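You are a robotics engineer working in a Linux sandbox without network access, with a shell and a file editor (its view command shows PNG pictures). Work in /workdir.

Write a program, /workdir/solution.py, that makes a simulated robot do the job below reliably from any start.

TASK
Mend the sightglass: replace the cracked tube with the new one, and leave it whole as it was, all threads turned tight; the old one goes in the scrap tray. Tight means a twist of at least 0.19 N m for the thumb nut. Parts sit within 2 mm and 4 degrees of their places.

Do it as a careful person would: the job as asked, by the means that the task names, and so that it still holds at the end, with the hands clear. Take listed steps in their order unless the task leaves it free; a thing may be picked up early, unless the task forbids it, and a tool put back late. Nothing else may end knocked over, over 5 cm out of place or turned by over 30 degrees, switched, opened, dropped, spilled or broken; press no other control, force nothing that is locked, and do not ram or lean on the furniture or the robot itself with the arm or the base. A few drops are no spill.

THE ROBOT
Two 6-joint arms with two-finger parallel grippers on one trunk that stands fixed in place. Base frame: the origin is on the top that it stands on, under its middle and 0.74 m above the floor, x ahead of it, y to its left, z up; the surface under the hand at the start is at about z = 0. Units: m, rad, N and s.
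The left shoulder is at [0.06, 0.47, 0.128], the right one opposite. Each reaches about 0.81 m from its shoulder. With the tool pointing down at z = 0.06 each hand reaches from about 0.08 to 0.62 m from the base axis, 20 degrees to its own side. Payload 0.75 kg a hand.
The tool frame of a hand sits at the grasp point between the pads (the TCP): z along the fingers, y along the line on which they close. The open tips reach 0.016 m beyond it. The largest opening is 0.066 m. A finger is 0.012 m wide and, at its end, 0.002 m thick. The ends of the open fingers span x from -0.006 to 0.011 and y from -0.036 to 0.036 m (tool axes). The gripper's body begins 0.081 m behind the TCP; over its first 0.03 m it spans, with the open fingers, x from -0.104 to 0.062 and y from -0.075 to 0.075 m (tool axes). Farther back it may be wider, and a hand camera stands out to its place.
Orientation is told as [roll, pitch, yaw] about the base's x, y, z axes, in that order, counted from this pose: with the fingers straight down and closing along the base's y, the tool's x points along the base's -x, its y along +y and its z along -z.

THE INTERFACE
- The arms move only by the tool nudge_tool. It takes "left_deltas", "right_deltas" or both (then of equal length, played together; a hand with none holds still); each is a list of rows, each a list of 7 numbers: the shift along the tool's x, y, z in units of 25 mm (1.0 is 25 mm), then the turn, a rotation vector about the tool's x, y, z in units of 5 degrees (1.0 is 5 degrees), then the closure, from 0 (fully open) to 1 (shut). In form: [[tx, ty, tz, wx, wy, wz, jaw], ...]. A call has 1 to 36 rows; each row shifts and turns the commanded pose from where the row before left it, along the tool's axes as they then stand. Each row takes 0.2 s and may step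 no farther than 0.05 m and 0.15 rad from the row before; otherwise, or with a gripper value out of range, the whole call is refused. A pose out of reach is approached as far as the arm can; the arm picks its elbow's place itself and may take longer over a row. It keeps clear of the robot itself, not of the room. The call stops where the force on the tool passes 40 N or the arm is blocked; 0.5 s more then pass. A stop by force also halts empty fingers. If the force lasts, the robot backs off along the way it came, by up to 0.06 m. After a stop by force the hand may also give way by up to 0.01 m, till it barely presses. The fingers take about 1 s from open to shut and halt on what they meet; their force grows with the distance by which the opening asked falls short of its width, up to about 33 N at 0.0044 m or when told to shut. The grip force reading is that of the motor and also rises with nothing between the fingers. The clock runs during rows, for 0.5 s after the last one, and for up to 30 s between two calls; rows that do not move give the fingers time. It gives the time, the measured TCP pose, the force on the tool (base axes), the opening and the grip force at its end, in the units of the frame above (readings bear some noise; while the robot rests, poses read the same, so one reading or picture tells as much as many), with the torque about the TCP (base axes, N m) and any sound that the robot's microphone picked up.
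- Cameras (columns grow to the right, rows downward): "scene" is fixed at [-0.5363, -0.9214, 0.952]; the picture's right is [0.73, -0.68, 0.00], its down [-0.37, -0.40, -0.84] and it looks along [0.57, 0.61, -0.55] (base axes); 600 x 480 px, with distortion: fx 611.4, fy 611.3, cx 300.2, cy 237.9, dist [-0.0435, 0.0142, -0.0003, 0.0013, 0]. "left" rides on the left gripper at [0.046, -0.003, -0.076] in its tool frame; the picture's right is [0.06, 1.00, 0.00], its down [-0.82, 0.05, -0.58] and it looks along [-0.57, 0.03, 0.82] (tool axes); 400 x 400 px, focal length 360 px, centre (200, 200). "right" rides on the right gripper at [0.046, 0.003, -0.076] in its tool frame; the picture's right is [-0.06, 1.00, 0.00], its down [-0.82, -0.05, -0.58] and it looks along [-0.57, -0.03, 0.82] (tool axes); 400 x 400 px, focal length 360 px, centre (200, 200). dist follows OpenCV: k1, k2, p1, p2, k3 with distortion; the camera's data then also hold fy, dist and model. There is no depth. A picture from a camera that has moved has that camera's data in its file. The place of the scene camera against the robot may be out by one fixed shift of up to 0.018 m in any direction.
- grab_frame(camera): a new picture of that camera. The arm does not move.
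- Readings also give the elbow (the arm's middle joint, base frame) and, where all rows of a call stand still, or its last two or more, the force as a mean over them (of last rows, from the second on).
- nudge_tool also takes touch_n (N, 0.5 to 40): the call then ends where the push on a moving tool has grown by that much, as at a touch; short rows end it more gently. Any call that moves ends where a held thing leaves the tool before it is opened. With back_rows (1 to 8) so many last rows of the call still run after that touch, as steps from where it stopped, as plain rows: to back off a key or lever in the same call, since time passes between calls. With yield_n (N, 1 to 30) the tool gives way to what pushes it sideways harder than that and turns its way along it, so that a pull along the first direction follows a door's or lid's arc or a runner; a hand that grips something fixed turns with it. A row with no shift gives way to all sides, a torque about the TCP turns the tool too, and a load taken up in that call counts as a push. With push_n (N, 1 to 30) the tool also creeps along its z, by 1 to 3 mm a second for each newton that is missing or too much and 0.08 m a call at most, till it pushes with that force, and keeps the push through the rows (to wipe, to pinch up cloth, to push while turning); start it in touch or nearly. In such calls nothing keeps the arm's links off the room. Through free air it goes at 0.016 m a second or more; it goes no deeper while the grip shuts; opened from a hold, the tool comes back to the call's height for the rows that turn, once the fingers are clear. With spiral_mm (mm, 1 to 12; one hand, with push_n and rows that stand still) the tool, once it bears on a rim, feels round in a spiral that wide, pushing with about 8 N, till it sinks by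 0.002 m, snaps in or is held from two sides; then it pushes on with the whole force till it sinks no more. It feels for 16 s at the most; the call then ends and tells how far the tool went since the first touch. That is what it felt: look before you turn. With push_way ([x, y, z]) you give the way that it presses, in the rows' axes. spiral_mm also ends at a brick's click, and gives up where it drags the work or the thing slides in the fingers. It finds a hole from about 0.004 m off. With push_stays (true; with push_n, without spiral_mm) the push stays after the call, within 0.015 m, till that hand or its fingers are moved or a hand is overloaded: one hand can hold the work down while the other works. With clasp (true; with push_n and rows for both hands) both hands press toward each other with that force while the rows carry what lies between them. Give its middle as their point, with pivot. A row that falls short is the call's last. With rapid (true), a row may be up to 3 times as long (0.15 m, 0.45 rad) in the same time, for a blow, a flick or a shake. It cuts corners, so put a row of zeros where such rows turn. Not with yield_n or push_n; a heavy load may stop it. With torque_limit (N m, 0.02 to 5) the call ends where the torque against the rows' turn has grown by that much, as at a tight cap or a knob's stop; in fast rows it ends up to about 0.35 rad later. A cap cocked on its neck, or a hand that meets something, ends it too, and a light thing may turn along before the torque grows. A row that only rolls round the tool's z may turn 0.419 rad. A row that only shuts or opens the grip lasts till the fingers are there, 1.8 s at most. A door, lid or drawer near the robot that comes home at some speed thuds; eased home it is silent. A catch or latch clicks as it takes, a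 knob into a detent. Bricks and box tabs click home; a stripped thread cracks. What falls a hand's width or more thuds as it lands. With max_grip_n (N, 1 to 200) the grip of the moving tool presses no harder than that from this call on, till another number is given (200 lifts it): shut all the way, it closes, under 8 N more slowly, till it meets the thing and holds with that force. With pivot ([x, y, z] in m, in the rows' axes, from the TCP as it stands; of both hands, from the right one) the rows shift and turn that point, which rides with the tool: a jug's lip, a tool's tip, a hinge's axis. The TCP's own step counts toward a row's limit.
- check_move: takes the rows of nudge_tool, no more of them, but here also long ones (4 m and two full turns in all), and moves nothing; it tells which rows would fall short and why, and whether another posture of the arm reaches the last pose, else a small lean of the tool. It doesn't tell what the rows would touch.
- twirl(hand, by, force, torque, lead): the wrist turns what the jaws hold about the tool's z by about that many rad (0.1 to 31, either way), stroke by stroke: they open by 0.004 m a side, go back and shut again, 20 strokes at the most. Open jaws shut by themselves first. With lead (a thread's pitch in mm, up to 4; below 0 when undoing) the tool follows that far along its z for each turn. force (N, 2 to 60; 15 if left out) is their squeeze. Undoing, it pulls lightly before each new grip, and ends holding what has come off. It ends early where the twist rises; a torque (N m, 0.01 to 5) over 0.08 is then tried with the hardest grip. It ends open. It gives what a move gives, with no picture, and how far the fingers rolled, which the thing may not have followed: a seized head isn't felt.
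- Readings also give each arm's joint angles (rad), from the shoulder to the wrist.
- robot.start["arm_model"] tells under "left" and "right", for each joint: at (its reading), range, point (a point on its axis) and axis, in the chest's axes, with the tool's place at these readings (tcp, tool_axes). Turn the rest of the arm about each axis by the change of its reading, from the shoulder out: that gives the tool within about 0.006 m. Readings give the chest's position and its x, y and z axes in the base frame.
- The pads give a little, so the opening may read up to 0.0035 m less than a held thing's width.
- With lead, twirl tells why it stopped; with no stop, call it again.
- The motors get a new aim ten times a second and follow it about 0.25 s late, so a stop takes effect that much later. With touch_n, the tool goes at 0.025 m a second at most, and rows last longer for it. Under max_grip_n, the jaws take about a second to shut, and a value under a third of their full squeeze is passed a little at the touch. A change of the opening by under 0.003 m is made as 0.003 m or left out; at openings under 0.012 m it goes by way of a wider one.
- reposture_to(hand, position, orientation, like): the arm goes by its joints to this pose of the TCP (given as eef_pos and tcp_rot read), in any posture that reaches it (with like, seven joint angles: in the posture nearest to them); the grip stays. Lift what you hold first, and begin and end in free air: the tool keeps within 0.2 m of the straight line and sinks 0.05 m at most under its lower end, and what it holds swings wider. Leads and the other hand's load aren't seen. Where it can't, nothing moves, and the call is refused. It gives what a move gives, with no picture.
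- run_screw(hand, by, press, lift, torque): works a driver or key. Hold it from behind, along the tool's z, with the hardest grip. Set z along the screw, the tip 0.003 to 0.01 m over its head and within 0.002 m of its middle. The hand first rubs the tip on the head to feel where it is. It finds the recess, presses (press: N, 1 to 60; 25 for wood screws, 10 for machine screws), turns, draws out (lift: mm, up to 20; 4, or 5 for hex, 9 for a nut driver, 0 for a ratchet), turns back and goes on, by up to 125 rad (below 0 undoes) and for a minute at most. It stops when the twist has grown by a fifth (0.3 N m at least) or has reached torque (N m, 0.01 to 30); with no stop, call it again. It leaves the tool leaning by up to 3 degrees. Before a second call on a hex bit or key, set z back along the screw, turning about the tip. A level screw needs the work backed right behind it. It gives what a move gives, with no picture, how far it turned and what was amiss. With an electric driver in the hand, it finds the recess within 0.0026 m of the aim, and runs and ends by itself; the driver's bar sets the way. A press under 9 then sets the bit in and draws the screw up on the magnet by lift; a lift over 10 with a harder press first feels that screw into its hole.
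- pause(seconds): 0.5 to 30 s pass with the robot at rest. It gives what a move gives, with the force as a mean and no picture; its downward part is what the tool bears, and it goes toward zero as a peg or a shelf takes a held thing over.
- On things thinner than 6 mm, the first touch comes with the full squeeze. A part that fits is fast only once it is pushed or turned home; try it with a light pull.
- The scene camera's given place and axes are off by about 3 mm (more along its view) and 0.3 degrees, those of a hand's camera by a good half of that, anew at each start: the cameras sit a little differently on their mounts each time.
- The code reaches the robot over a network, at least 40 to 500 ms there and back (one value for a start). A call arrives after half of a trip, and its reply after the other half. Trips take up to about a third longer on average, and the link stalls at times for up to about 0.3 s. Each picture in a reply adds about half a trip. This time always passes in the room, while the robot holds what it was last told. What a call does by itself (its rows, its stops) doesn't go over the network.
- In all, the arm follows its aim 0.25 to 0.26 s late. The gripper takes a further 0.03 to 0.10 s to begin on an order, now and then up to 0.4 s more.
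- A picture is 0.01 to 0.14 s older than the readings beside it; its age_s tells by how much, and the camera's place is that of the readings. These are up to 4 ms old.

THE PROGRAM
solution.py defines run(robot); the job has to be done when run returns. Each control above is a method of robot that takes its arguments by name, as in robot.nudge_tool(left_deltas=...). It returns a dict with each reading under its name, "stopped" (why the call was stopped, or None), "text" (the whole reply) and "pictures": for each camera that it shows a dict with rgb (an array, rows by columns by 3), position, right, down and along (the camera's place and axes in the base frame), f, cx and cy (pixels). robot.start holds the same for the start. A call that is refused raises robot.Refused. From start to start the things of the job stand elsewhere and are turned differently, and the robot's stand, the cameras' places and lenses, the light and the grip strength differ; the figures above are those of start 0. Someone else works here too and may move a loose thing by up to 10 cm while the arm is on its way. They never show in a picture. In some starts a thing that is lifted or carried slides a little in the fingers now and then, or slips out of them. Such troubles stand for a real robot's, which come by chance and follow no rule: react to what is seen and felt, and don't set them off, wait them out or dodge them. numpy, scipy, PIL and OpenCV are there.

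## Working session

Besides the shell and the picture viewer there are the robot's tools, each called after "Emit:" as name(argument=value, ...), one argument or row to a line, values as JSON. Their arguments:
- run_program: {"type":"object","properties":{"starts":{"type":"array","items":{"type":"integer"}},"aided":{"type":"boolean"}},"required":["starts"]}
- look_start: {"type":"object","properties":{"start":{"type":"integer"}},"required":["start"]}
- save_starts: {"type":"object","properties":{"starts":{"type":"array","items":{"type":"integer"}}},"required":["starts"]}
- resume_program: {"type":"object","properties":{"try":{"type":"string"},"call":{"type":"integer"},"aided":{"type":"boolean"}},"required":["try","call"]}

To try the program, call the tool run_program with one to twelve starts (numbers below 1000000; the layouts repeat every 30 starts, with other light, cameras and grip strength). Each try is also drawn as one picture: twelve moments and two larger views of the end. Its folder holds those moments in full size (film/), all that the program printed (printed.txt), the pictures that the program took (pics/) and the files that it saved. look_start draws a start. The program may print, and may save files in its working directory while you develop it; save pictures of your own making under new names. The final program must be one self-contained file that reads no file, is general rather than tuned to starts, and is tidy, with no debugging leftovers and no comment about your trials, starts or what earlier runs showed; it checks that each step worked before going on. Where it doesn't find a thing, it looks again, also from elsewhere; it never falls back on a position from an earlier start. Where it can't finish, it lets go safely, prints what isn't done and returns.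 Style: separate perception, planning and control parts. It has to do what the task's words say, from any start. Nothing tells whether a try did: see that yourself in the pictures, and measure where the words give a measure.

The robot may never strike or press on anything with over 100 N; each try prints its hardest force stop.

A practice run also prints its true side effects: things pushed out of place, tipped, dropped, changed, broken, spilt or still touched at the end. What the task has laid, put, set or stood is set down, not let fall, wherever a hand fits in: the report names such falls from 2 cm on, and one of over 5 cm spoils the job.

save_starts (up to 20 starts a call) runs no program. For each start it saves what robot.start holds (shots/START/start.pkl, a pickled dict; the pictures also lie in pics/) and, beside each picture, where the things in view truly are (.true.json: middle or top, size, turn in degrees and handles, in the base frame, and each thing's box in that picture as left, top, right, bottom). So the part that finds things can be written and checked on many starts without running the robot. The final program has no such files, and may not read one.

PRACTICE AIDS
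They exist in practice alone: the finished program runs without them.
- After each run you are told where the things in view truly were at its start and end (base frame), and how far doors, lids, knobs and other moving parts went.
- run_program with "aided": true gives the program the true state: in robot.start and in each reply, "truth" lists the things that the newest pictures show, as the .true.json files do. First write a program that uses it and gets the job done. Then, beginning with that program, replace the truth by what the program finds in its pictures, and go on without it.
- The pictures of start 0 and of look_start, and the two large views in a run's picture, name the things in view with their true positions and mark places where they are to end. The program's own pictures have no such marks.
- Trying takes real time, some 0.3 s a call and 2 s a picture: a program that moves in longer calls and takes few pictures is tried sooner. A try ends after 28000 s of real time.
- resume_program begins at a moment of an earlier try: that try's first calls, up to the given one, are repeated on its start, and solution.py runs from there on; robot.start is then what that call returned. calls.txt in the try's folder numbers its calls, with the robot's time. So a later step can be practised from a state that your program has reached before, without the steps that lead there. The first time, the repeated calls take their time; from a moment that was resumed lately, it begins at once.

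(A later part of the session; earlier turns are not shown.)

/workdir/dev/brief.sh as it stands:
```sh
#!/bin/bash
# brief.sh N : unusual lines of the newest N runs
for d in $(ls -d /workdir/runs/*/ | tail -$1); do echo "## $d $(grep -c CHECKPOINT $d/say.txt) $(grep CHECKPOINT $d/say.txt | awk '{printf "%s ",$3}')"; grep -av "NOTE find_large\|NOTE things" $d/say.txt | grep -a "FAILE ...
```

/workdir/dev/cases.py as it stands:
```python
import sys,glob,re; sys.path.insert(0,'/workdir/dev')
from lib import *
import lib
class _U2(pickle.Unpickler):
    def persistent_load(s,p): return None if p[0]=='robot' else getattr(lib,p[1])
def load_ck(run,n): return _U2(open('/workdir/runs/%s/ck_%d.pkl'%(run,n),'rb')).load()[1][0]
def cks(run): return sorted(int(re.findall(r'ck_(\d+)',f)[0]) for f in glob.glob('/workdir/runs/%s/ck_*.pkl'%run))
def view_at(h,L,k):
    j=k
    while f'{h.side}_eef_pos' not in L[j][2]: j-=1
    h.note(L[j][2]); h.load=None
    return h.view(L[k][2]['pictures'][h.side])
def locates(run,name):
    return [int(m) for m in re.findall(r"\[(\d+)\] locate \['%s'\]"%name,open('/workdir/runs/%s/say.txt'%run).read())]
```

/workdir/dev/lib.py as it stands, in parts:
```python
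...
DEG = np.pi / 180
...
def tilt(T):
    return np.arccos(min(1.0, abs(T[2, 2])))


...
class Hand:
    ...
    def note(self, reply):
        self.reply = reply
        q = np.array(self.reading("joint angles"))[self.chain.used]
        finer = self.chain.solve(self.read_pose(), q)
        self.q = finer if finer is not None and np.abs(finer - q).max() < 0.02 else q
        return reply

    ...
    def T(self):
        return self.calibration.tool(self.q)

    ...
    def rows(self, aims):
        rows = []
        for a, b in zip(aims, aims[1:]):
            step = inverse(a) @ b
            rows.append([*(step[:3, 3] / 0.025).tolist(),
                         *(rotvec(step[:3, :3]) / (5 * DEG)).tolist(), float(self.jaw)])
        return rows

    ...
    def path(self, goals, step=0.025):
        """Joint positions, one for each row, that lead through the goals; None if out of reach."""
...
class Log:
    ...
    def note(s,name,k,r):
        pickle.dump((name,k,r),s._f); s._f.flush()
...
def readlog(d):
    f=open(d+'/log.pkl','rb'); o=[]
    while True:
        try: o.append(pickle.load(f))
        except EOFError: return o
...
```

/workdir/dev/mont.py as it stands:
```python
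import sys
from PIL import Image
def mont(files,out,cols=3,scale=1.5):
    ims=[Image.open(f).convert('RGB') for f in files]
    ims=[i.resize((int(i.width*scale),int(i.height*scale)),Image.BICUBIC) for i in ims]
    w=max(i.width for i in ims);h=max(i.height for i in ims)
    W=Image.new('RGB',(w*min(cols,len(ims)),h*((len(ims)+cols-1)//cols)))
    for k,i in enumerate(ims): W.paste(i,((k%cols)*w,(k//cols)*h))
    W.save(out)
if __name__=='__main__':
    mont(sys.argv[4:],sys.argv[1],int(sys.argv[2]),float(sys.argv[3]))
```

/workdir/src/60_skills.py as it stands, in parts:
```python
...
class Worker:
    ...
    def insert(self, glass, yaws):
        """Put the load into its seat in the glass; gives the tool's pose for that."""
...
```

Emit:
run_program(
  starts=[105,146,150,152,161,162,163,164,167,168,169,170],
  aided=true,
)

```text
start 105: the program ran to its end; ended at 1697 s after 940 calls; force stops 1, the hardest at 42 N; side effects: none; picture: runs/048_start105/film.png
truly, at the start (base frame, m): rubber seal middle [0.17, 0.11, 0.063], turned -90.0 degrees; new tube middle [0.248, 0.438, 0.038], turned 176.0 degrees; top flange middle [0.17, 0.11, 0.152], turned -90.0 degrees; thumb nut middle [0.214, 0.11, 0.164], turned -90.0 degrees; thumb nut middle [0.148, 0.148, 0.164], turned -90.0 degrees; thumb nut middle [0.148, 0.072, 0.164], turned -90.0 degrees; cracked tube middle [0.17, 0.11, 0.099], turned -90.0 degrees; scrap tray top [0.086, -0.194, 0.004], turned -64.0 degrees; leaflet middle [0.437, 0.276, 0.133], turned -108.0 degrees
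truly, at the end (base frame, m): rubber seal middle [0.17, 0.11, 0.063], turned -91.0 degrees; new tube middle [0.17, 0.11, 0.099], turned 115.0 degrees; rubber seal middle [0.17, 0.11, 0.134], turned 17.0 degrees; top flange middle [0.17, 0.11, 0.152], turned -90.0 degrees; thumb nut middle [0.214, 0.11, 0.164], turned -50.0 degrees; thumb nut middle [0.148, 0.148, 0.164], turned 156.0 degrees; thumb nut middle [0.148, 0.072, 0.164], turned -30.0 degrees; cracked tube middle [0.086, -0.197, 0.042], turned -106.0 degrees; scrap tray top [0.086, -0.194, 0.004], turned -64.0 degrees; leaflet middle [0.437, 0.276, 0.133], turned -108.0 degrees; scrap tray middle [0.086, -0.194, 0.02], turned -64.0 degrees

start 146: the program ran to its end; ended at 1403 s after 865 calls; force stops 0; side effects: none; picture: runs/048_start146/film.png
truly, at the start (base frame, m): new tube middle [0.128, 0.221, 0.038], turned -178.0 degrees; top flange middle [0.12, 0.06, 0.152], turned -90.0 degrees; thumb nut middle [0.164, 0.06, 0.164], turned -90.0 degrees; thumb nut middle [0.098, 0.098, 0.164], turned -90.0 degrees; thumb nut middle [0.098, 0.022, 0.164], turned -90.0 degrees; scrap tray top [0.197, -0.144, 0.004], turned -94.0 degrees; leaflet middle [0.346, 0.306, 0.133], turned -76.0 degrees
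truly, at the end (base frame, m): new tube middle [0.121, 0.058, 0.099], turned 151.0 degrees; rubber seal middle [0.121, 0.059, 0.134], turned -86.0 degrees; top flange middle [0.121, 0.06, 0.152], turned -90.0 degrees; thumb nut middle [0.164, 0.06, 0.164], turned -72.0 degrees; thumb nut middle [0.098, 0.098, 0.164], turned -45.0 degrees; thumb nut middle [0.098, 0.022, 0.164], turned -55.0 degrees; cracked tube middle [0.199, -0.147, 0.042], turned -59.0 degrees; scrap tray top [0.197, -0.144, 0.004], turned -94.0 degrees; leaflet middle [0.346, 0.306, 0.133], turned -76.0 degrees

start 150: the program ran to its end; ended at 1284 s after 803 calls; force stops 0; side effects: none; picture: runs/048_start150/film.png
truly, at the start (base frame, m): rubber seal middle [0.22, 0.11, 0.063], turned -90.0 degrees; new tube middle [0.271, 0.253, 0.038], turned 127.0 degrees; top flange middle [0.22, 0.11, 0.152], turned -90.0 degrees; thumb nut middle [0.264, 0.11, 0.164], turned -90.0 degrees; thumb nut middle [0.198, 0.148, 0.164], turned -90.0 degrees; thumb nut middle [0.198, 0.072, 0.164], turned -90.0 degrees; cracked tube middle [0.22, 0.11, 0.099], turned -90.0 degrees; scrap tray top [0.143, -0.185, 0.004], turned -78.0 degrees; leaflet middle [0.513, 0.299, 0.133], turned -92.0 degrees
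truly, at the end (base frame, m): rubber seal middle [0.221, 0.109, 0.063], turned -90.0 degrees; new tube middle [0.221, 0.109, 0.099], turned 111.0 degrees; rubber seal middle [0.221, 0.109, 0.134], turned -120.0 degrees; top flange middle [0.22, 0.109, 0.152], turned -90.0 degrees; thumb nut middle [0.264, 0.11, 0.164], turned -45.0 degrees; thumb nut middle [0.198, 0.148, 0.164], turned -32.0 degrees; thumb nut middle [0.198, 0.072, 0.164], turned -33.0 degrees; leaflet middle [0.513, 0.299, 0.133], turned -92.0 degrees; scrap tray middle [0.143, -0.185, 0.02], turned -78.0 degrees

start 152: the program ran to its end; ended at 1396 s after 870 calls; force stops 0; side effects: none; picture: runs/048_start152/film.png
truly, at the start (base frame, m): rubber seal middle [0.17, 0.11, 0.063], turned -90.0 degrees; new tube middle [0.177, 0.252, 0.038], turned 138.0 degrees; top flange middle [0.17, 0.11, 0.152], turned -90.0 degrees; thumb nut middle [0.214, 0.11, 0.164], turned -90.0 degrees; thumb nut middle [0.148, 0.148, 0.164], turned -90.0 degrees; thumb nut middle [0.148, 0.072, 0.164], turned -90.0 degrees; cracked tube middle [0.17, 0.11, 0.099], turned -90.0 degrees; scrap tray top [0.119, -0.193, 0.004], turned -103.0 degrees; leaflet middle [0.454, 0.189, 0.133], turned -87.0 degrees
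truly, at the end (base frame, m): rubber seal middle [0.169, 0.109, 0.063], turned -91.0 degrees; new tube middle [0.169, 0.108, 0.099], turned 138.0 degrees; rubber seal middle [0.169, 0.108, 0.134], turned -120.0 degrees; top flange middle [0.17, 0.109, 0.152], turned -90.0 degrees; thumb nut middle [0.214, 0.11, 0.164], turned -16.0 degrees; thumb nut middle [0.148, 0.148, 0.164], turned -61.0 degrees; thumb nut middle [0.148, 0.072, 0.164], turned -43.0 degrees; cracked tube middle [0.121, -0.185, 0.042], turned -75.0 degrees; scrap tray top [0.119, -0.193, 0.004], turned -103.0 degrees; leaflet middle [0.454, 0.189, 0.133], turned -87.0 degrees; scrap tray middle [0.119, -0.193, 0.02], turned -103.0 degrees

start 161: the program ran to its end; ended at 1455 s after 783 calls; force stops 0; side effects: none; picture: runs/048_start161/film.png
truly, at the start (base frame, m): new tube middle [0.122, 0.29, 0.038], turned 110.0 degrees; top flange middle [0.17, 0.11, 0.152], turned -90.0 degrees; thumb nut middle [0.214, 0.11, 0.164], turned -90.0 degrees; thumb nut middle [0.148, 0.148, 0.164], turned -90.0 degrees; thumb nut middle [0.148, 0.072, 0.164], turned -90.0 degrees; cracked tube middle [0.17, 0.11, 0.099], turned -90.0 degrees; scrap tray top [0.247, -0.11, 0.004], turned -72.0 degrees; leaflet middle [0.494, 0.353, 0.133], turned -96.0 degrees
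truly, at the end (base frame, m): new tube middle [0.17, 0.11, 0.099], turned 111.0 degrees; rubber seal middle [0.17, 0.11, 0.134], turned 161.0 degrees; top flange middle [0.17, 0.11, 0.152], turned -90.0 degrees; thumb nut middle [0.214, 0.11, 0.164], turned -50.0 degrees; thumb nut middle [0.148, 0.148, 0.164], turned -24.0 degrees; thumb nut middle [0.148, 0.072, 0.164], turned -23.0 degrees; cracked tube middle [0.249, -0.11, 0.042], turned -120.0 degrees; leaflet middle [0.494, 0.353, 0.133], turned -96.0 degrees

start 162: the program ran to its end; ended at 1334 s after 814 calls; force stops 0; side effects: none; picture: runs/048_start162/film.png
truly, at the start (base frame, m): new tube middle [0.177, 0.243, 0.038], turned 141.0 degrees; top flange middle [0.17, 0.11, 0.152], turned -90.0 degrees; thumb nut middle [0.214, 0.11, 0.164], turned -90.0 degrees; thumb nut middle [0.148, 0.148, 0.164], turned -90.0 degrees; thumb nut middle [0.148, 0.072, 0.164], turned -90.0 degrees; cracked tube middle [0.17, 0.11, 0.099], turned -90.0 degrees; scrap tray top [0.325, -0.191, 0.004], turned -52.0 degrees; leaflet middle [0.402, 0.268, 0.133], turned -82.0 degrees; scrap tray middle [0.325, -0.191, 0.02], turned -52.0 degrees
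truly, at the end (base frame, m): new tube middle [0.171, 0.11, 0.099], turned 81.0 degrees; rubber seal middle [0.171, 0.11, 0.134], turned -120.0 degrees; top flange middle [0.171, 0.11, 0.152], turned -90.0 degrees; thumb nut middle [0.214, 0.11, 0.164], turned -39.0 degrees; thumb nut middle [0.148, 0.148, 0.164], turned -29.0 degrees; thumb nut middle [0.148, 0.072, 0.164], turned -73.0 degrees; cracked tube middle [0.324, -0.192, 0.042], turned -136.0 degrees; leaflet middle [0.402, 0.268, 0.133], turned -82.0 degrees; scrap tray middle [0.325, -0.191, 0.02], turned -52.0 degrees

start 163: the program ran to its end; ended at 1547 s after 825 calls; force stops 0; side effects: none; picture: runs/048_start163/film.png
truly, at the start (base frame, m): new tube middle [0.054, 0.109, 0.038], turned 137.0 degrees; top flange middle [0.17, 0.11, 0.152], turned -90.0 degrees; thumb nut middle [0.214, 0.11, 0.164], turned -90.0 degrees; thumb nut middle [0.148, 0.148, 0.164], turned -90.0 degrees; thumb nut middle [0.148, 0.072, 0.164], turned -90.0 degrees; cracked tube middle [0.17, 0.11, 0.099], turned -90.0 degrees; scrap tray top [0.212, -0.172, 0.004], turned -71.0 degrees; leaflet middle [0.374, 0.402, 0.133], turned -96.0 degrees; scrap tray middle [0.212, -0.172, 0.02], turned -71.0 degrees
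truly, at the end (base frame, m): new tube middle [0.17, 0.108, 0.099], turned -148.0 degrees; rubber seal middle [0.17, 0.109, 0.134], turned -105.0 degrees; top flange middle [0.17, 0.109, 0.152], turned -90.0 degrees; thumb nut middle [0.214, 0.11, 0.164], turned -52.0 degrees; thumb nut middle [0.148, 0.148, 0.164], turned -115.0 degrees; thumb nut middle [0.148, 0.072, 0.164], turned -96.0 degrees; cracked tube middle [0.213, -0.173, 0.042], turned -120.0 degrees; scrap tray top [0.213, -0.172, 0.004], turned -71.0 degrees; leaflet middle [0.374, 0.402, 0.133], turned -96.0 degrees; scrap tray middle [0.213, -0.172, 0.02], turned -71.0 degrees

start 164: the program ran to its end; ended at 737 s after 460 calls; force stops 0; side effects: sg seal is still touched; sg tube is still touched; picture: runs/048_start164/film.png
truly, at the start (base frame, m): rubber seal middle [0.17, 0.11, 0.063], turned -90.0 degrees; new tube middle [0.132, 0.231, 0.038], turned -91.0 degrees; top flange middle [0.17, 0.11, 0.152], turned -90.0 degrees; thumb nut middle [0.214, 0.11, 0.164], turned -90.0 degrees; thumb nut middle [0.148, 0.148, 0.164], turned -90.0 degrees; thumb nut middle [0.148, 0.072, 0.164], turned -90.0 degrees; cracked tube middle [0.17, 0.11, 0.099], turned -90.0 degrees; scrap tray top [0.3, -0.199, 0.004], turned -69.0 degrees; leaflet middle [0.435, 0.189, 0.133], turned -83.0 degrees; scrap tray middle [0.3, -0.199, 0.02], turned -69.0 degrees
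truly, at the end (base frame, m): rubber seal middle [0.169, 0.109, 0.064], turned -86.0 degrees; new tube middle [0.169, 0.119, 0.107], turned -164.0 degrees; rubber seal middle [0.168, 0.12, 0.143], turned -121.0 degrees; top flange middle [-0.003, 0.225, 0.017], turned -106.0 degrees; cracked tube middle [0.229, -0.047, 0.038], turned -90.0 degrees; scrap tray top [0.3, -0.199, 0.004], turned -69.0 degrees; leaflet middle [0.435, 0.189, 0.133], turned -83.0 degrees; can bell middle [-0.1, 0.09, 0.015], turned -77.0 degrees; scrap tray middle [0.3, -0.199, 0.02], turned -69.0 degrees

start 167: the program ran to its end; ended at 1326 s after 857 calls; force stops 0; side effects: none; picture: runs/048_start167/film.png
truly, at the start (base frame, m): rubber seal middle [0.17, 0.11, 0.063], turned -90.0 degrees; new tube middle [0.189, 0.287, 0.038], turned -165.0 degrees; top flange middle [0.17, 0.11, 0.152], turned -90.0 degrees; thumb nut middle [0.214, 0.11, 0.164], turned -90.0 degrees; thumb nut middle [0.148, 0.148, 0.164], turned -90.0 degrees; thumb nut middle [0.148, 0.072, 0.164], turned -90.0 degrees; cracked tube middle [0.17, 0.11, 0.099], turned -90.0 degrees; scrap tray top [0.324, -0.083, 0.004], turned -74.0 degrees; leaflet middle [0.365, 0.287, 0.133], turned -84.0 degrees
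truly, at the end (base frame, m): rubber seal middle [0.17, 0.109, 0.063], turned -89.0 degrees; new tube middle [0.17, 0.109, 0.099], turned -179.0 degrees; rubber seal middle [0.17, 0.109, 0.134], turned -115.0 degrees; top flange middle [0.17, 0.11, 0.152], turned -90.0 degrees; thumb nut middle [0.214, 0.11, 0.164], turned -42.0 degrees; thumb nut middle [0.148, 0.148, 0.164], turned -76.0 degrees; thumb nut middle [0.148, 0.072, 0.164], turned -68.0 degrees; cracked tube middle [0.324, -0.083, 0.042], turned -135.0 degrees; leaflet middle [0.365, 0.287, 0.133], turned -84.0 degrees

start 168: the program ran to its end; ended at 1443 s after 825 calls; force stops 0; side effects: none; picture: runs/048_start168/film.png
truly, at the start (base frame, m): rubber seal middle [0.12, 0.11, 0.063], turned -90.0 degrees; new tube middle [0.065, 0.303, 0.038], turned 127.0 degrees; top flange middle [0.12, 0.11, 0.152], turned -90.0 degrees; thumb nut middle [0.164, 0.11, 0.164], turned -90.0 degrees; thumb nut middle [0.098, 0.148, 0.164], turned -90.0 degrees; thumb nut middle [0.098, 0.072, 0.164], turned -90.0 degrees; cracked tube middle [0.12, 0.11, 0.099], turned -90.0 degrees; scrap tray top [0.261, -0.081, 0.004], turned -124.0 degrees; leaflet middle [0.375, 0.312, 0.133], turned -75.0 degrees
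truly, at the end (base frame, m): rubber seal middle [0.12, 0.111, 0.063], turned -90.0 degrees; new tube middle [0.12, 0.111, 0.099], turned 128.0 degrees; rubber seal middle [0.12, 0.111, 0.134], turned -120.0 degrees; top flange middle [0.121, 0.109, 0.152], turned -90.0 degrees; thumb nut middle [0.164, 0.11, 0.164], turned -61.0 degrees; thumb nut middle [0.098, 0.148, 0.164], turned -92.0 degrees; thumb nut middle [0.098, 0.072, 0.164], turned 178.0 degrees; cracked tube middle [0.266, -0.078, 0.042], turned -106.0 degrees; scrap tray top [0.261, -0.081, 0.004], turned -124.0 degrees; leaflet middle [0.375, 0.312, 0.133], turned -75.0 degrees

start 169: the program ran to its end; ended at 1300 s after 822 calls; force stops 0; side effects: none; picture: runs/048_start169/film.png
truly, at the start (base frame, m): new tube middle [0.18, 0.397, 0.038], turned 94.0 degrees; top flange middle [0.17, 0.11, 0.152], turned -90.0 degrees; thumb nut middle [0.214, 0.11, 0.164], turned -90.0 degrees; thumb nut middle [0.148, 0.148, 0.164], turned -90.0 degrees; thumb nut middle [0.148, 0.072, 0.164], turned -90.0 degrees; cracked tube middle [0.17, 0.11, 0.099], turned -90.0 degrees; scrap tray top [0.129, -0.194, 0.004], turned -79.0 degrees; leaflet middle [0.38, 0.432, 0.133], turned -79.0 degrees
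truly, at the end (base frame, m): new tube middle [0.17, 0.11, 0.099], turned 4.0 degrees; rubber seal middle [0.17, 0.11, 0.134], turned -121.0 degrees; top flange middle [0.17, 0.11, 0.152], turned -90.0 degrees; thumb nut middle [0.214, 0.11, 0.164], turned -57.0 degrees; thumb nut middle [0.148, 0.148, 0.164], turned -23.0 degrees; thumb nut middle [0.148, 0.072, 0.164], turned -102.0 degrees; cracked tube middle [0.127, -0.194, 0.042], turned -106.0 degrees; leaflet middle [0.38, 0.432, 0.133], turned -79.0 degrees; scrap tray middle [0.129, -0.194, 0.02], turned -79.0 degrees

start 170: the program ran to its end; ended at 1472 s after 905 calls; force stops 0; side effects: none; picture: runs/048_start170/film.png
truly, at the start (base frame, m): new tube middle [0.194, 0.357, 0.038], turned 37.0 degrees; top flange middle [0.17, 0.11, 0.152], turned -90.0 degrees; thumb nut middle [0.214, 0.11, 0.164], turned -90.0 degrees; thumb nut middle [0.148, 0.148, 0.164], turned -90.0 degrees; thumb nut middle [0.148, 0.072, 0.164], turned -90.0 degrees; cracked tube middle [0.17, 0.11, 0.099], turned -90.0 degrees; scrap tray top [0.219, -0.233, 0.004], turned -76.0 degrees; leaflet middle [0.42, 0.268, 0.133], turned -80.0 degrees; scrap tray middle [0.219, -0.233, 0.02], turned -76.0 degrees
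truly, at the end (base frame, m): new tube middle [0.171, 0.109, 0.099], turned 7.0 degrees; top flange middle [0.17, 0.109, 0.152], turned -90.0 degrees; thumb nut middle [0.214, 0.11, 0.164], turned -54.0 degrees; thumb nut middle [0.148, 0.148, 0.164], turned -28.0 degrees; thumb nut middle [0.148, 0.072, 0.164], turned -83.0 degrees; cracked tube middle [0.218, -0.234, 0.042], turned -122.0 degrees; leaflet middle [0.42, 0.268, 0.133], turned -80.0 degrees; scrap tray middle [0.219, -0.233, 0.02], turned -76.0 degrees
```

```bash
cd /workdir; dev/brief.sh 12 170 6; for p in "new tube" "upper seal" "top flange" "thumb nut"; do echo $p $(grep -ah "seated $p" runs/048*/say.txt | sed "s/.*$p//" | awk '{print $2}' | sort | tr '\n' ' '); done
```

```text
## /workdir/runs/048_start105/ 12 19 34 206 242 281 338 374 460 507 729 885 940 
[598]   !! stopped in row 15 (left hand): the arm was blocked (hand on something outside); the commanded pose is now the measured one ['stops so far: 1']
[599]   !!  ['stops so far: 1']
[600]   !!  ['stops so far: 1']
[601]   !! stopped in row 14 (left hand): the torque grew by the amount asked; the commanded pose is now the measured one ['stops so far: 1']
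[602]   !!  ['stops so far: 1']
[603]   !!  ['stops so far: 1']
## /workdir/runs/048_start146/ 12 25 40 207 245 283 341 383 419 461 636 807 865 
## /workdir/runs/048_start150/ 12 19 34 191 226 259 308 342 376 420 579 751 803 
## /workdir/runs/048_start152/ 12 19 34 195 230 264 322 361 401 445 646 810 870 
## /workdir/runs/048_start161/ 12 19 34 185 220 250 295 331 358 398 555 726 783 
[277]   hold cracked tube [-4.16  0.35  0.4  -0.11 -2.74  0.  ] NOTE slid
## /workdir/runs/048_start162/ 12 19 34 190 229 260 318 357 391 431 586 754 814 
## /workdir/runs/048_start163/ 12 19 34 201 237 269 325 365 403 441 592 771 825 
## /workdir/runs/048_start164/ 7 19 34 198 238 271 322 357 
[460] FAILED Unfinished('the upper seal does not go into its seat') insert:1616 < put:1873 < transfer:1841 < fit_in:1877 < put_seal_on:1903 < drive:2104
## /workdir/runs/048_start167/ 12 19 34 195 235 272 333 370 405 452 619 779 857 
[810] grasp ['cracked tube'] False t1265 p [148.72 -65.52 122.7 ] yaw150  w56.1 Fz-5 Tz0.02 TRUE [0.074, -0.093] foot 0.0 tilt 0
[834]   hold cracked tube [ 0.27  0.35 11.94 -0.17  0.2   0.  ] NOTE slid
## /workdir/runs/048_start168/ 12 19 34 189 230 263 315 351 381 424 608 770 825 
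[541] grasp ['thumb nut'] False t987 p [221.36 229.06  88.17] yaw-60  w36.0 Fz-7 Tz0.06 TRUE [0.204, 0.324] foot 0.0 tilt 0
[545] locate ['thumb nut'] False t989 p [221.74 228.16 110.11] yaw-60  w65.9 Fz-2 Tz-0.02 TRUE [0.204, 0.324] foot 0.0 tilt 0
[549] locate ['thumb nut'] False t993 p [183.83 291.75 220.8 ] yaw-60  w65.9 Fz1 Tz0.06 TRUE [0.204, 0.324] foot 0.0 tilt 0
[553] locate ['thumb nut'] False t997 p [272.97 268.74 221.63] yaw-30  w65.9 Fz-4 Tz-0.02 TRUE [0.204, 0.324] foot 0.0 tilt 0
[557] NOTE seek thumb nut [221.81 227.69   0.03] [198.73 325.74   0.  ]
## /workdir/runs/048_start169/ 12 19 34 187 222 258 316 359 396 437 588 764 822 
## /workdir/runs/048_start170/ 12 19 34 191 226 259 370 408 444 485 669 846 905 
[291] NOTE cling
new tube 0.71 0.71 0.72 0.72 0.72 0.73 0.73 0.73 0.73 0.74 0.74 0.76
upper seal 0.80 0.81 0.81 0.81 0.81 0.81 0.82 0.82 0.82 0.83 0.83
top flange 0.77 0.78 0.79 0.79 0.79 0.80 0.81 0.81 0.81 0.81 0.82
thumb nut 0.60 0.63 0.63 0.64 0.65 0.65 0.66 0.66 0.67 0.67 0.67 0.67 0.68 0.68 0.68 0.68 0.68 0.69 0.69 0.69 0.69 0.69 0.69 0.69 0.69 0.69 0.70 0.70 0.70 0.70 0.70 0.71 0.71 0.72
```

```bash
cd /workdir; awk -F'[][]' '$2>=340 && $2<=410' runs/048_start164/say.txt | grep -av "fit find_" | cut -c1-235; echo; awk -F'[][]' '$2>=575 && $2<=660' runs/048_start105/say.txt | grep -av "fit find_\|stops so far: 1'\]$" | cut -c1-235 | head -30
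```

```text
[340]   hold new tube [-0.32 -0.11  0.23  0.15  0.02  0.  ] 
[340]   fit sight b:0.60/304 view[-0.46  0.16 -0.07  0.07  0.04  0.03]
[345] descend  True t588 p [170.61 114.37 146.12] yaw0 miss [-0.2  -0.12 -0.46 -0.26  0.03 -0.03] w41.4 Fz1 Tz0.00 TRUE [0.17, 0.11] foot 0.071 tilt 0
[353] press  True t597 p [170.64 114.78 136.43] yaw1 miss [-0.17  0.28  3.85 -0.27 -0.    0.1 ] w41.4 Fz18 Tz-0.05 TRUE [0.17, 0.11] foot 0.061 tilt 0
[353] insert   t597 p [170.64 114.78 136.43] yaw1  w41.4 Fz18 Tz-0.05 TRUE [0.17, 0.11] foot 0.061 tilt 0
[356] release   t601 p [168.79 116.47 169.2 ] yaw1  w57.4 Fz-6 Tz0.02 
[357]   fit sight b:0.66/321 new_tub:0.72/302 view[-0.25 -0.2  -0.26  0.09  0.01  0.05] body[-0.56 -0.52  0.92 -0.11  0.09 -0.  ]
[357]  seated new tube True 0.72 TRUE [0.17, 0.11] foot 0.061 tilt 0
[357] CHECKPOINT 357 put_tube_in
[357] ===== put_seal_on
[361] locate ['upper seal'] True t605 p [200.56 316.82 112.79] yaw30  w65.4 Fz-0 Tz0.00 TRUE [0.208, 0.297] foot 0.0 tilt 180
[371] descend  True t622 p [201.1  321.08  21.21] yaw30 miss [ 0.25 -0.32 -0.73  0.05 -0.17  0.  ] w21.6 Fz3 Tz0.04 
[372] grasp ['upper seal'] True t624 p [200.72 321.38  20.61] yaw30  w6.9 Fz3 Tz-0.04 TRUE [0.207, 0.297] foot 0.0 tilt 179
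[377]   hold upper seal [-0.19  0.19 -1.37  0.49 -0.11 -0.  ] 
[377]   fit sight b:0.68/129 new_tub:0.72/197 view[-0.08 -0.04 -0.61  0.11  0.06  0.02] body[-0.21 -0.37  0.95 -0.07 -0.01  0.  ]
[383] descend  True t639 p [183.19 131.34 162.17] yaw-30 miss [-0.39  0.05  0.53 -0.14  0.05  0.28] w6.9 Fz-3 Tz0.01 TRUE [0.169, 0.11] foot 0.141 tilt 179
[390] press  True t647 p [183.64 131.46 154.49] yaw-30 miss [ 0.06  0.17  6.84 -0.18 -0.03 -0.03] w6.9 Fz14 Tz-0.12 TRUE [0.169, 0.11] foot 0.134 tilt 179
[392]   hold upper seal [-0.02 -0.01 -0.4   0.4  -0.08  0.  ] 
[392]   fit sight b:0.73/135 new_tub:0.74/168 view[-0.21 -0.06 -0.29  0.08 -0.03  0.04] body[-0.18  0.09  0.34 -0.06  0.02  0.  ]
[395] descend  True t654 p [183.2 130.9 160.5] yaw-30 miss [-0.09 -0.55 -0.83 -0.05  0.18  0.05] w6.9 Fz2 Tz0.01 TRUE [0.169, 0.11] foot 0.14 tilt 179
[400] press  True t660 p [183.86 130.72 154.55] yaw-30 miss [ 0.56 -0.73  7.21 -0.3  -0.13 -0.15] w6.9 Fz11 Tz-0.06 TRUE [0.169, 0.109] foot 0.134 tilt 179
[402]   hold upper seal [ 0.01 -0.03 -0.12  0.36 -0.02 -0.  ] 
[402]   fit sight b:0.72/135 new_tub:0.43/172 view[-0.16  0.3  -0.13  0.03 -0.02  0.04] body[0.9  0.2  0.19 0.83 0.68 0.  ]
[408] descend  True t671 p [186.02 130.57 161.11] yaw-30 miss [-0.2   0.26 -0.22  0.2  -0.05  0.05] w6.9 Fz2 Tz0.04 TRUE [0.172, 0.109] foot 0.141 tilt 179
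[409] press  True t672 p [187.41 129.92 160.29] yaw-30 miss [ 1.18 -0.39 12.95  0.03 -0.47 -0.14] w6.9 Fz13 Tz-0.02 TRUE [0.173, 0.109] foot 0.14 tilt 180

[575] descend  True t1026 p [-52.63 240.65  39.7 ] yaw-15 miss [-0.01  0.42  0.57 -0.05  0.16 -0.13] w35.5 Fz-6 Tz0.00 
[576] grasp ['thumb nut'] True t1027 p [-52.54 240.67  40.1 ] yaw-15  w24.6 Fz0 Tz0.04 TRUE [-0.056, 0.238] foot 0.0 tilt 1
[581]   hold thumb nut [-0.67  0.05  0.84  0.05  0.24  0.  ] 
[581]   fit sight b:0.62/47 new_tub:0.73/30 upper_s:0.78/23 top_fla:0.76/91 view[-0.54  1.24  0.07 -0.12  0.06  0.06]
[584] descend  True t1040 p [149.01 146.45 203.89] yaw30 miss [-0.18  0.02  0.06  0.17  0.06  0.06] w24.6 Fz-4 Tz0.02 TRUE [0.148, 0.148] foot 0.162 tilt 1
[592] press  True t1051 p [148.86 147.22 193.69] yaw30 miss [-0.33  0.79  3.86  0.02  0.1  -0.03] w24.6 Fz14 Tz-0.01 TRUE [0.148, 0.148] foot 0.152 tilt 0
[592] insert   t1051 p [148.86 147.22 193.69] yaw30  w24.6 Fz14 Tz-0.01 TRUE [0.148, 0.148] foot 0.152 tilt 0
[601] run_down ['thumb nut'] 1.6604427319719313 t1071 p [160.88 145.22 185.  ] yaw161  w19.2 Fz-2 Tz-0.59 TRUE [0.148, 0.148] foot 0.15 tilt 1
[604]   !! stopped in row 5 (left hand): the force on the tool passed its limit at 42 N (the readings are from after the stop); the commanded pose is now the measured one ['stops so far: 2, the hardest at 42 N']
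[605]   fit sight b:0.58/30 new_tub:0.45/50 upper_s:0.82/43 top_fla:0.46/75 thumb_n:0.60/98 view[-0.21  0.09 -0.64 -0.15  0.18 -0.03] body[-0.12  0.25  3.51 -0.1  -0.31  0.  ]
[605] NOTE seated thumb nut False 0.60 TRUE [0.148, 0.148] foot 0.15 tilt 0
[607]   !!  ['stops so far: 2, the hardest at 42 N']
[608]   fit sight b:0.70/116 new_tub:0.64/10 upper_s:0.83/24 top_fla:0.78/230 thumb_n:0.30/69 view[-0.16  0.17  0.17 -0.13 -0.03  0.1 ]
[609]   !!  ['stops so far: 2, the hardest at 42 N']
[610]   !!  ['stops so far: 2, the hardest at 42 N']
[611]   !!  ['stops so far: 2, the hardest at 42 N']
[612]   !!  ['stops so far: 2, the hardest at 42 N']
[612] descend  True t1089 p [149.63 147.26 187.38] yaw-75 miss [ 0.37 -0.71 -0.83  0.04 -0.05 -0.05] w35.5 Fz4 Tz0.02 
[613]   !!  ['stops so far: 2, the hardest at 42 N']
[614]   !!  ['stops so far: 2, the hardest at 42 N']
[615]   !!  ['stops so far: 2, the hardest at 42 N']
[616]   !!  ['stops so far: 2, the hardest at 42 N']
[617]   !!  ['stops so far: 2, the hardest at 42 N']
[618]   !!  ['stops so far: 2, the hardest at 42 N']
[619]   !!  ['stops so far: 2, the hardest at 42 N']
[620]   !!  ['stops so far: 2, the hardest at 42 N']
[621]   !!  ['stops so far: 2, the hardest at 42 N']
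[622]   !!  ['stops so far: 2, the hardest at 42 N']
[623]   !!  ['stops so far: 2, the hardest at 42 N']
[624]   !!  ['stops so far: 2, the hardest at 42 N']
```

```bash
cd /workdir; python3 - <<'E'
import sys; sys.path.insert(0,'dev')
from cases import *
L=readlog('runs/048_start105'); job=load_ck('048_start105',507); h=job.left.hand
for k in range(590,606):
    n,a,r=L[k]
    if n!='nudge_tool': continue
    h.note(r); rows=np.array(a['left_deltas']); print(k,len(rows),rows[:,:6].sum(0)*np.r_[25,25,25,5,5,5],rows[-1,6].round(2),'p',h.T[:3,3]*1e3,'tilt%.1f'%(tilt(h.T)/DEG),'q',h.q[3:],'w',r['left_width'],r['left_contact_force'],r['t'],(r['stopped'] or '')[:60])
print()
L=readlog('runs/048_start164'); job=load_ck('048_start164',357); h=job.left.hand
for k in list(range(377,403)):
    n,a,r=L[k]
    if n!='nudge_tool': continue
    h.note(r); print(k,'p',h.T[:3,3]*1e3,r['left_contact_force'],r.get('left_mean force'),[(t['centre'],t['tilt']) for t in r['truth'] if t['name'] in('new tube','rubber seal') and t['centre'][2]>.08])
E
python3 dev/mont.py /tmp/m.jpg 3 1 runs/048_start164/fits/0377_* runs/048_start164/fits/0392_*
```

```text
590 3 [ 0.73 -2.27 13.02 -1.97 -0.43  0.04] 1.0 p [148.85 147.22 193.67] tilt0.3 q [-0.02  1.47  1.78] w 0.0246 [-2.0, 9.5, 6.7] 1048.0 
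591 3 [-1.41 -1.3   0.03  0.27  0.07 -0.68] 1.0 p [148.85 147.12 193.68] tilt0.3 q [-0.02  1.47  1.79] w 0.0246 [-3.4, 8.8, 7.3] 1049.4 
592 3 [-0.18  1.03  2.58 -0.21 -0.05  0.01] 1.0 p [148.86 147.22 193.69] tilt0.1 q [-0.01  1.46  1.79] w 0.0246 [-2.9, 6.2, 14.4] 1050.8 
593 1 [ 0.66  1.65 -8.86  0.92  0.36  0.38] 1.0 p [148.76 147.22 193.69] tilt0.1 q [-0.01  1.46  1.79] w 0.0246 [-2.5, 1.9, 1.4] 1051.7 
594 4 [  0.     0.     0.     0.     0.   -60.93] 0.45 p [149.81 147.23 193.9 ] tilt0.1 q [-0.01  1.46  2.83] w 0.0355 [-0.3, -0.5, 0.6] 1053.5 
595 3 [ 0.5  -1.25 12.92 -0.32 -0.96 -0.18] 0.45 p [151.67 146.73 185.81] tilt0.1 q [-0.01  1.44  2.85] w 0.0355 [0.0, 0.0, 3.8] 1054.8 
596 1 [ 0.05 -0.51 -4.84  0.27  1.01 -0.34] 0.45 p [151.67 146.63 185.61] tilt0.1 q [-0.01  1.44  2.85] w 0.0355 [0.1, -2.4, 2.6] 1055.8 
597 15 [  0.     0.     0.     0.     0.   326.45] 1.0 p [151.14 146.84 184.8 ] tilt0.2 q [-0.01  1.44 -2.83] w 0.0243 [-1.3, -1.8, 0.1] 1059.8 
598 15 [   0.      0.      0.      0.      0.   -325.47] 0.45 p [139.66 140.95 185.34] tilt1.6 q [0.01 1.42 2.55] w 0.0362 [2.9, 3.1, 4.9] 1064.1 stopped in row 15 (left hand): the arm was blocked (hand on 
599 3 [ -9.44  -9.1  -18.33   2.37   0.95   0.13] 0.45 p [139.67 141.34 185.42] tilt1.5 q [0.01 1.43 2.52] w 0.0365 [-2.0, -11.4, -25.6] 1065.5 
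600 1 [ 0.97  0.83  7.58 -0.74 -0.81  0.34] 0.45 p [139.97 141.44 185.52] tilt1.5 q [0.01 1.43 2.52] w 0.0365 [-4.2, -8.7, -15.4] 1066.5 
601 14 [  0.     0.     0.     0.     0.   307.54] 1.0 p [160.88 145.22 185.  ] tilt1.5 q [-0.03  1.41 -2.24] w 0.0192 [4.1, -6.1, -2.1] 1070.9 stopped in row 14 (left hand): the torque grew by the amount
602 1 [ 0.    0.    0.    0.    0.   -1.72] 1.0 p [161.21 145.82 184.97] tilt1.8 q [-0.04  1.41 -2.13] w 0.0195 [3.3, -1.8, 0.8] 1071.8 
603 2 [0. 0. 0. 0. 0. 0.] 0.45 p [160.6  150.84 186.75] tilt1.5 q [-0.04  1.43 -2.07] w 0.0336 [-0.7, 9.4, 5.9] 1073.4 
604 5 [  0.61  -1.53 -31.64   0.18  -0.08  -0.23] 0.45 p [161.09 150.55 188.1 ] tilt3.2 q [-0.04  1.49 -2.09] w 0.0349 [1.7, -4.3, 6.5] 1075.3 stopped in row 5 (left hand): the force on the tool passed i

378 p [183.34 130.75 174.97] [1.4, -1.1, 4.6] [1.3, -1.57, 4.7] [([0.17, 0.11, 0.099], 0), ([0.169, 0.109, 0.16], 179)]
379 p [182.7  130.78 167.46] [0.7, -2.4, 4.2] [1.44, -2.12, 4.81] [([0.17, 0.11, 0.099], 0), ([0.168, 0.109, 0.153], 179)]
380 p [183.09 131.03 163.19] [0.4, -2.2, 5.2] [0.74, -1.94, 4.77] [([0.17, 0.11, 0.099], 0), ([0.169, 0.11, 0.149], 179)]
381 p [184.2  131.17 158.65] [-2.2, 5.4, -1.0] [-1.77, 4.87, -1.4] [([0.17, 0.11, 0.099], 0), ([0.17, 0.11, 0.144], 179)]
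382 p [183.59 131.01 159.49] [1.3, -5.1, -2.0] [1.67, -6.31, -1.63] [([0.17, 0.11, 0.099], 0), ([0.169, 0.11, 0.145], 179)]
383 p [183.19 131.34 162.17] [1.3, -2.9, -3.4] [1.26, -4.9, -2.62] [([0.17, 0.11, 0.099], 0), ([0.169, 0.11, 0.148], 179)]
384 p [183.77 131.4  159.3 ] [2.2, -1.2, 4.9] [1.19, -2.6, 4.66] [([0.17, 0.11, 0.099], 0), ([0.17, 0.11, 0.145], 179)]
385 p [183.48 131.39 158.1 ] [-2.4, 3.3, -0.3] [-1.69, 4.47, -0.92] [([0.17, 0.11, 0.099], 0), ([0.169, 0.11, 0.144], 179)]
386 p [183.57 131.29 158.2 ] [-2.3, 2.6, -0.3] [-1.65, 3.61, -0.36] [([0.17, 0.11, 0.099], 0), ([0.169, 0.11, 0.144], 179)]
387 p [183.54 131.46 154.7 ] [1.8, -4.1, 8.1] [1.09, -3.41, 6.57] [([0.17, 0.11, 0.099], 0), ([0.169, 0.11, 0.14], 179)]
388 p [183.64 131.46 154.7 ] [-2.6, 6.6, 0.7] [-2.38, 5.53, 1.42] [([0.17, 0.11, 0.099], 0), ([0.169, 0.11, 0.14], 179)]
389 p [183.64 131.36 154.8 ] [-2.6, 4.9, 0.6] [-2.36, 5.3, 0.47] [([0.17, 0.11, 0.099], 0), ([0.17, 0.11, 0.14], 179)]
390 p [183.64 131.46 154.49] [1.5, -1.7, 13.5] [0.62, -1.93, 12.79] [([0.17, 0.11, 0.099], 0), ([0.169, 0.11, 0.14], 179)]
391 p [182.53 132.7  169.27] [-0.6, 0.0, -5.5] [-0.08, 0.98, -6.74] [([0.17, 0.11, 0.099], 0), ([0.169, 0.111, 0.155], 179)]
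393 p [182.63 130.09 166.77] [-1.6, 7.6, -1.5] [-2.54, 7.81, -2.48] [([0.17, 0.11, 0.099], 0), ([0.169, 0.109, 0.152], 179)]
394 p [182.92 130.07 163.57] [0.9, -2.6, 5.1] [0.64, -1.3, 4.54] [([0.17, 0.11, 0.099], 0), ([0.169, 0.109, 0.149], 179)]
395 p [183.2 130.9 160.5] [-1.4, 0.6, 2.0] [0.09, -1.27, 3.61] [([0.17, 0.11, 0.099], 0), ([0.169, 0.11, 0.146], 179)]
396 p [183.61 131.26 158.44] [1.7, -2.9, 4.7] [1.14, -2.07, 3.83] [([0.17, 0.11, 0.099], 0), ([0.169, 0.11, 0.144], 179)]
397 p [183.2  130.52 157.78] [4.8, -8.8, 2.1] [4.16, -9.01, 1.93] [([0.17, 0.11, 0.099], 0), ([0.169, 0.109, 0.143], 179)]
398 p [183.18 130.47 157.5 ] [3.4, -9.1, 1.7] [3.13, -9.77, 2.25] [([0.17, 0.11, 0.099], 0), ([0.169, 0.109, 0.143], 179)]
399 p [183.66 130.34 156.43] [4.8, -11.0, 2.7] [4.46, -10.47, 2.74] [([0.17, 0.11, 0.099], 0), ([0.169, 0.109, 0.142], 179)]
400 p [183.86 130.72 154.55] [0.8, -1.1, 11.3] [1.19, -1.46, 9.85] [([0.17, 0.11, 0.099], 0), ([0.169, 0.109, 0.14], 179)]
401 p [182.67 131.03 168.96] [-0.3, 0.8, -7.3] [-0.53, 0.65, -6.62] [([0.17, 0.111, 0.113], 2), ([0.169, 0.11, 0.155], 179)]
```

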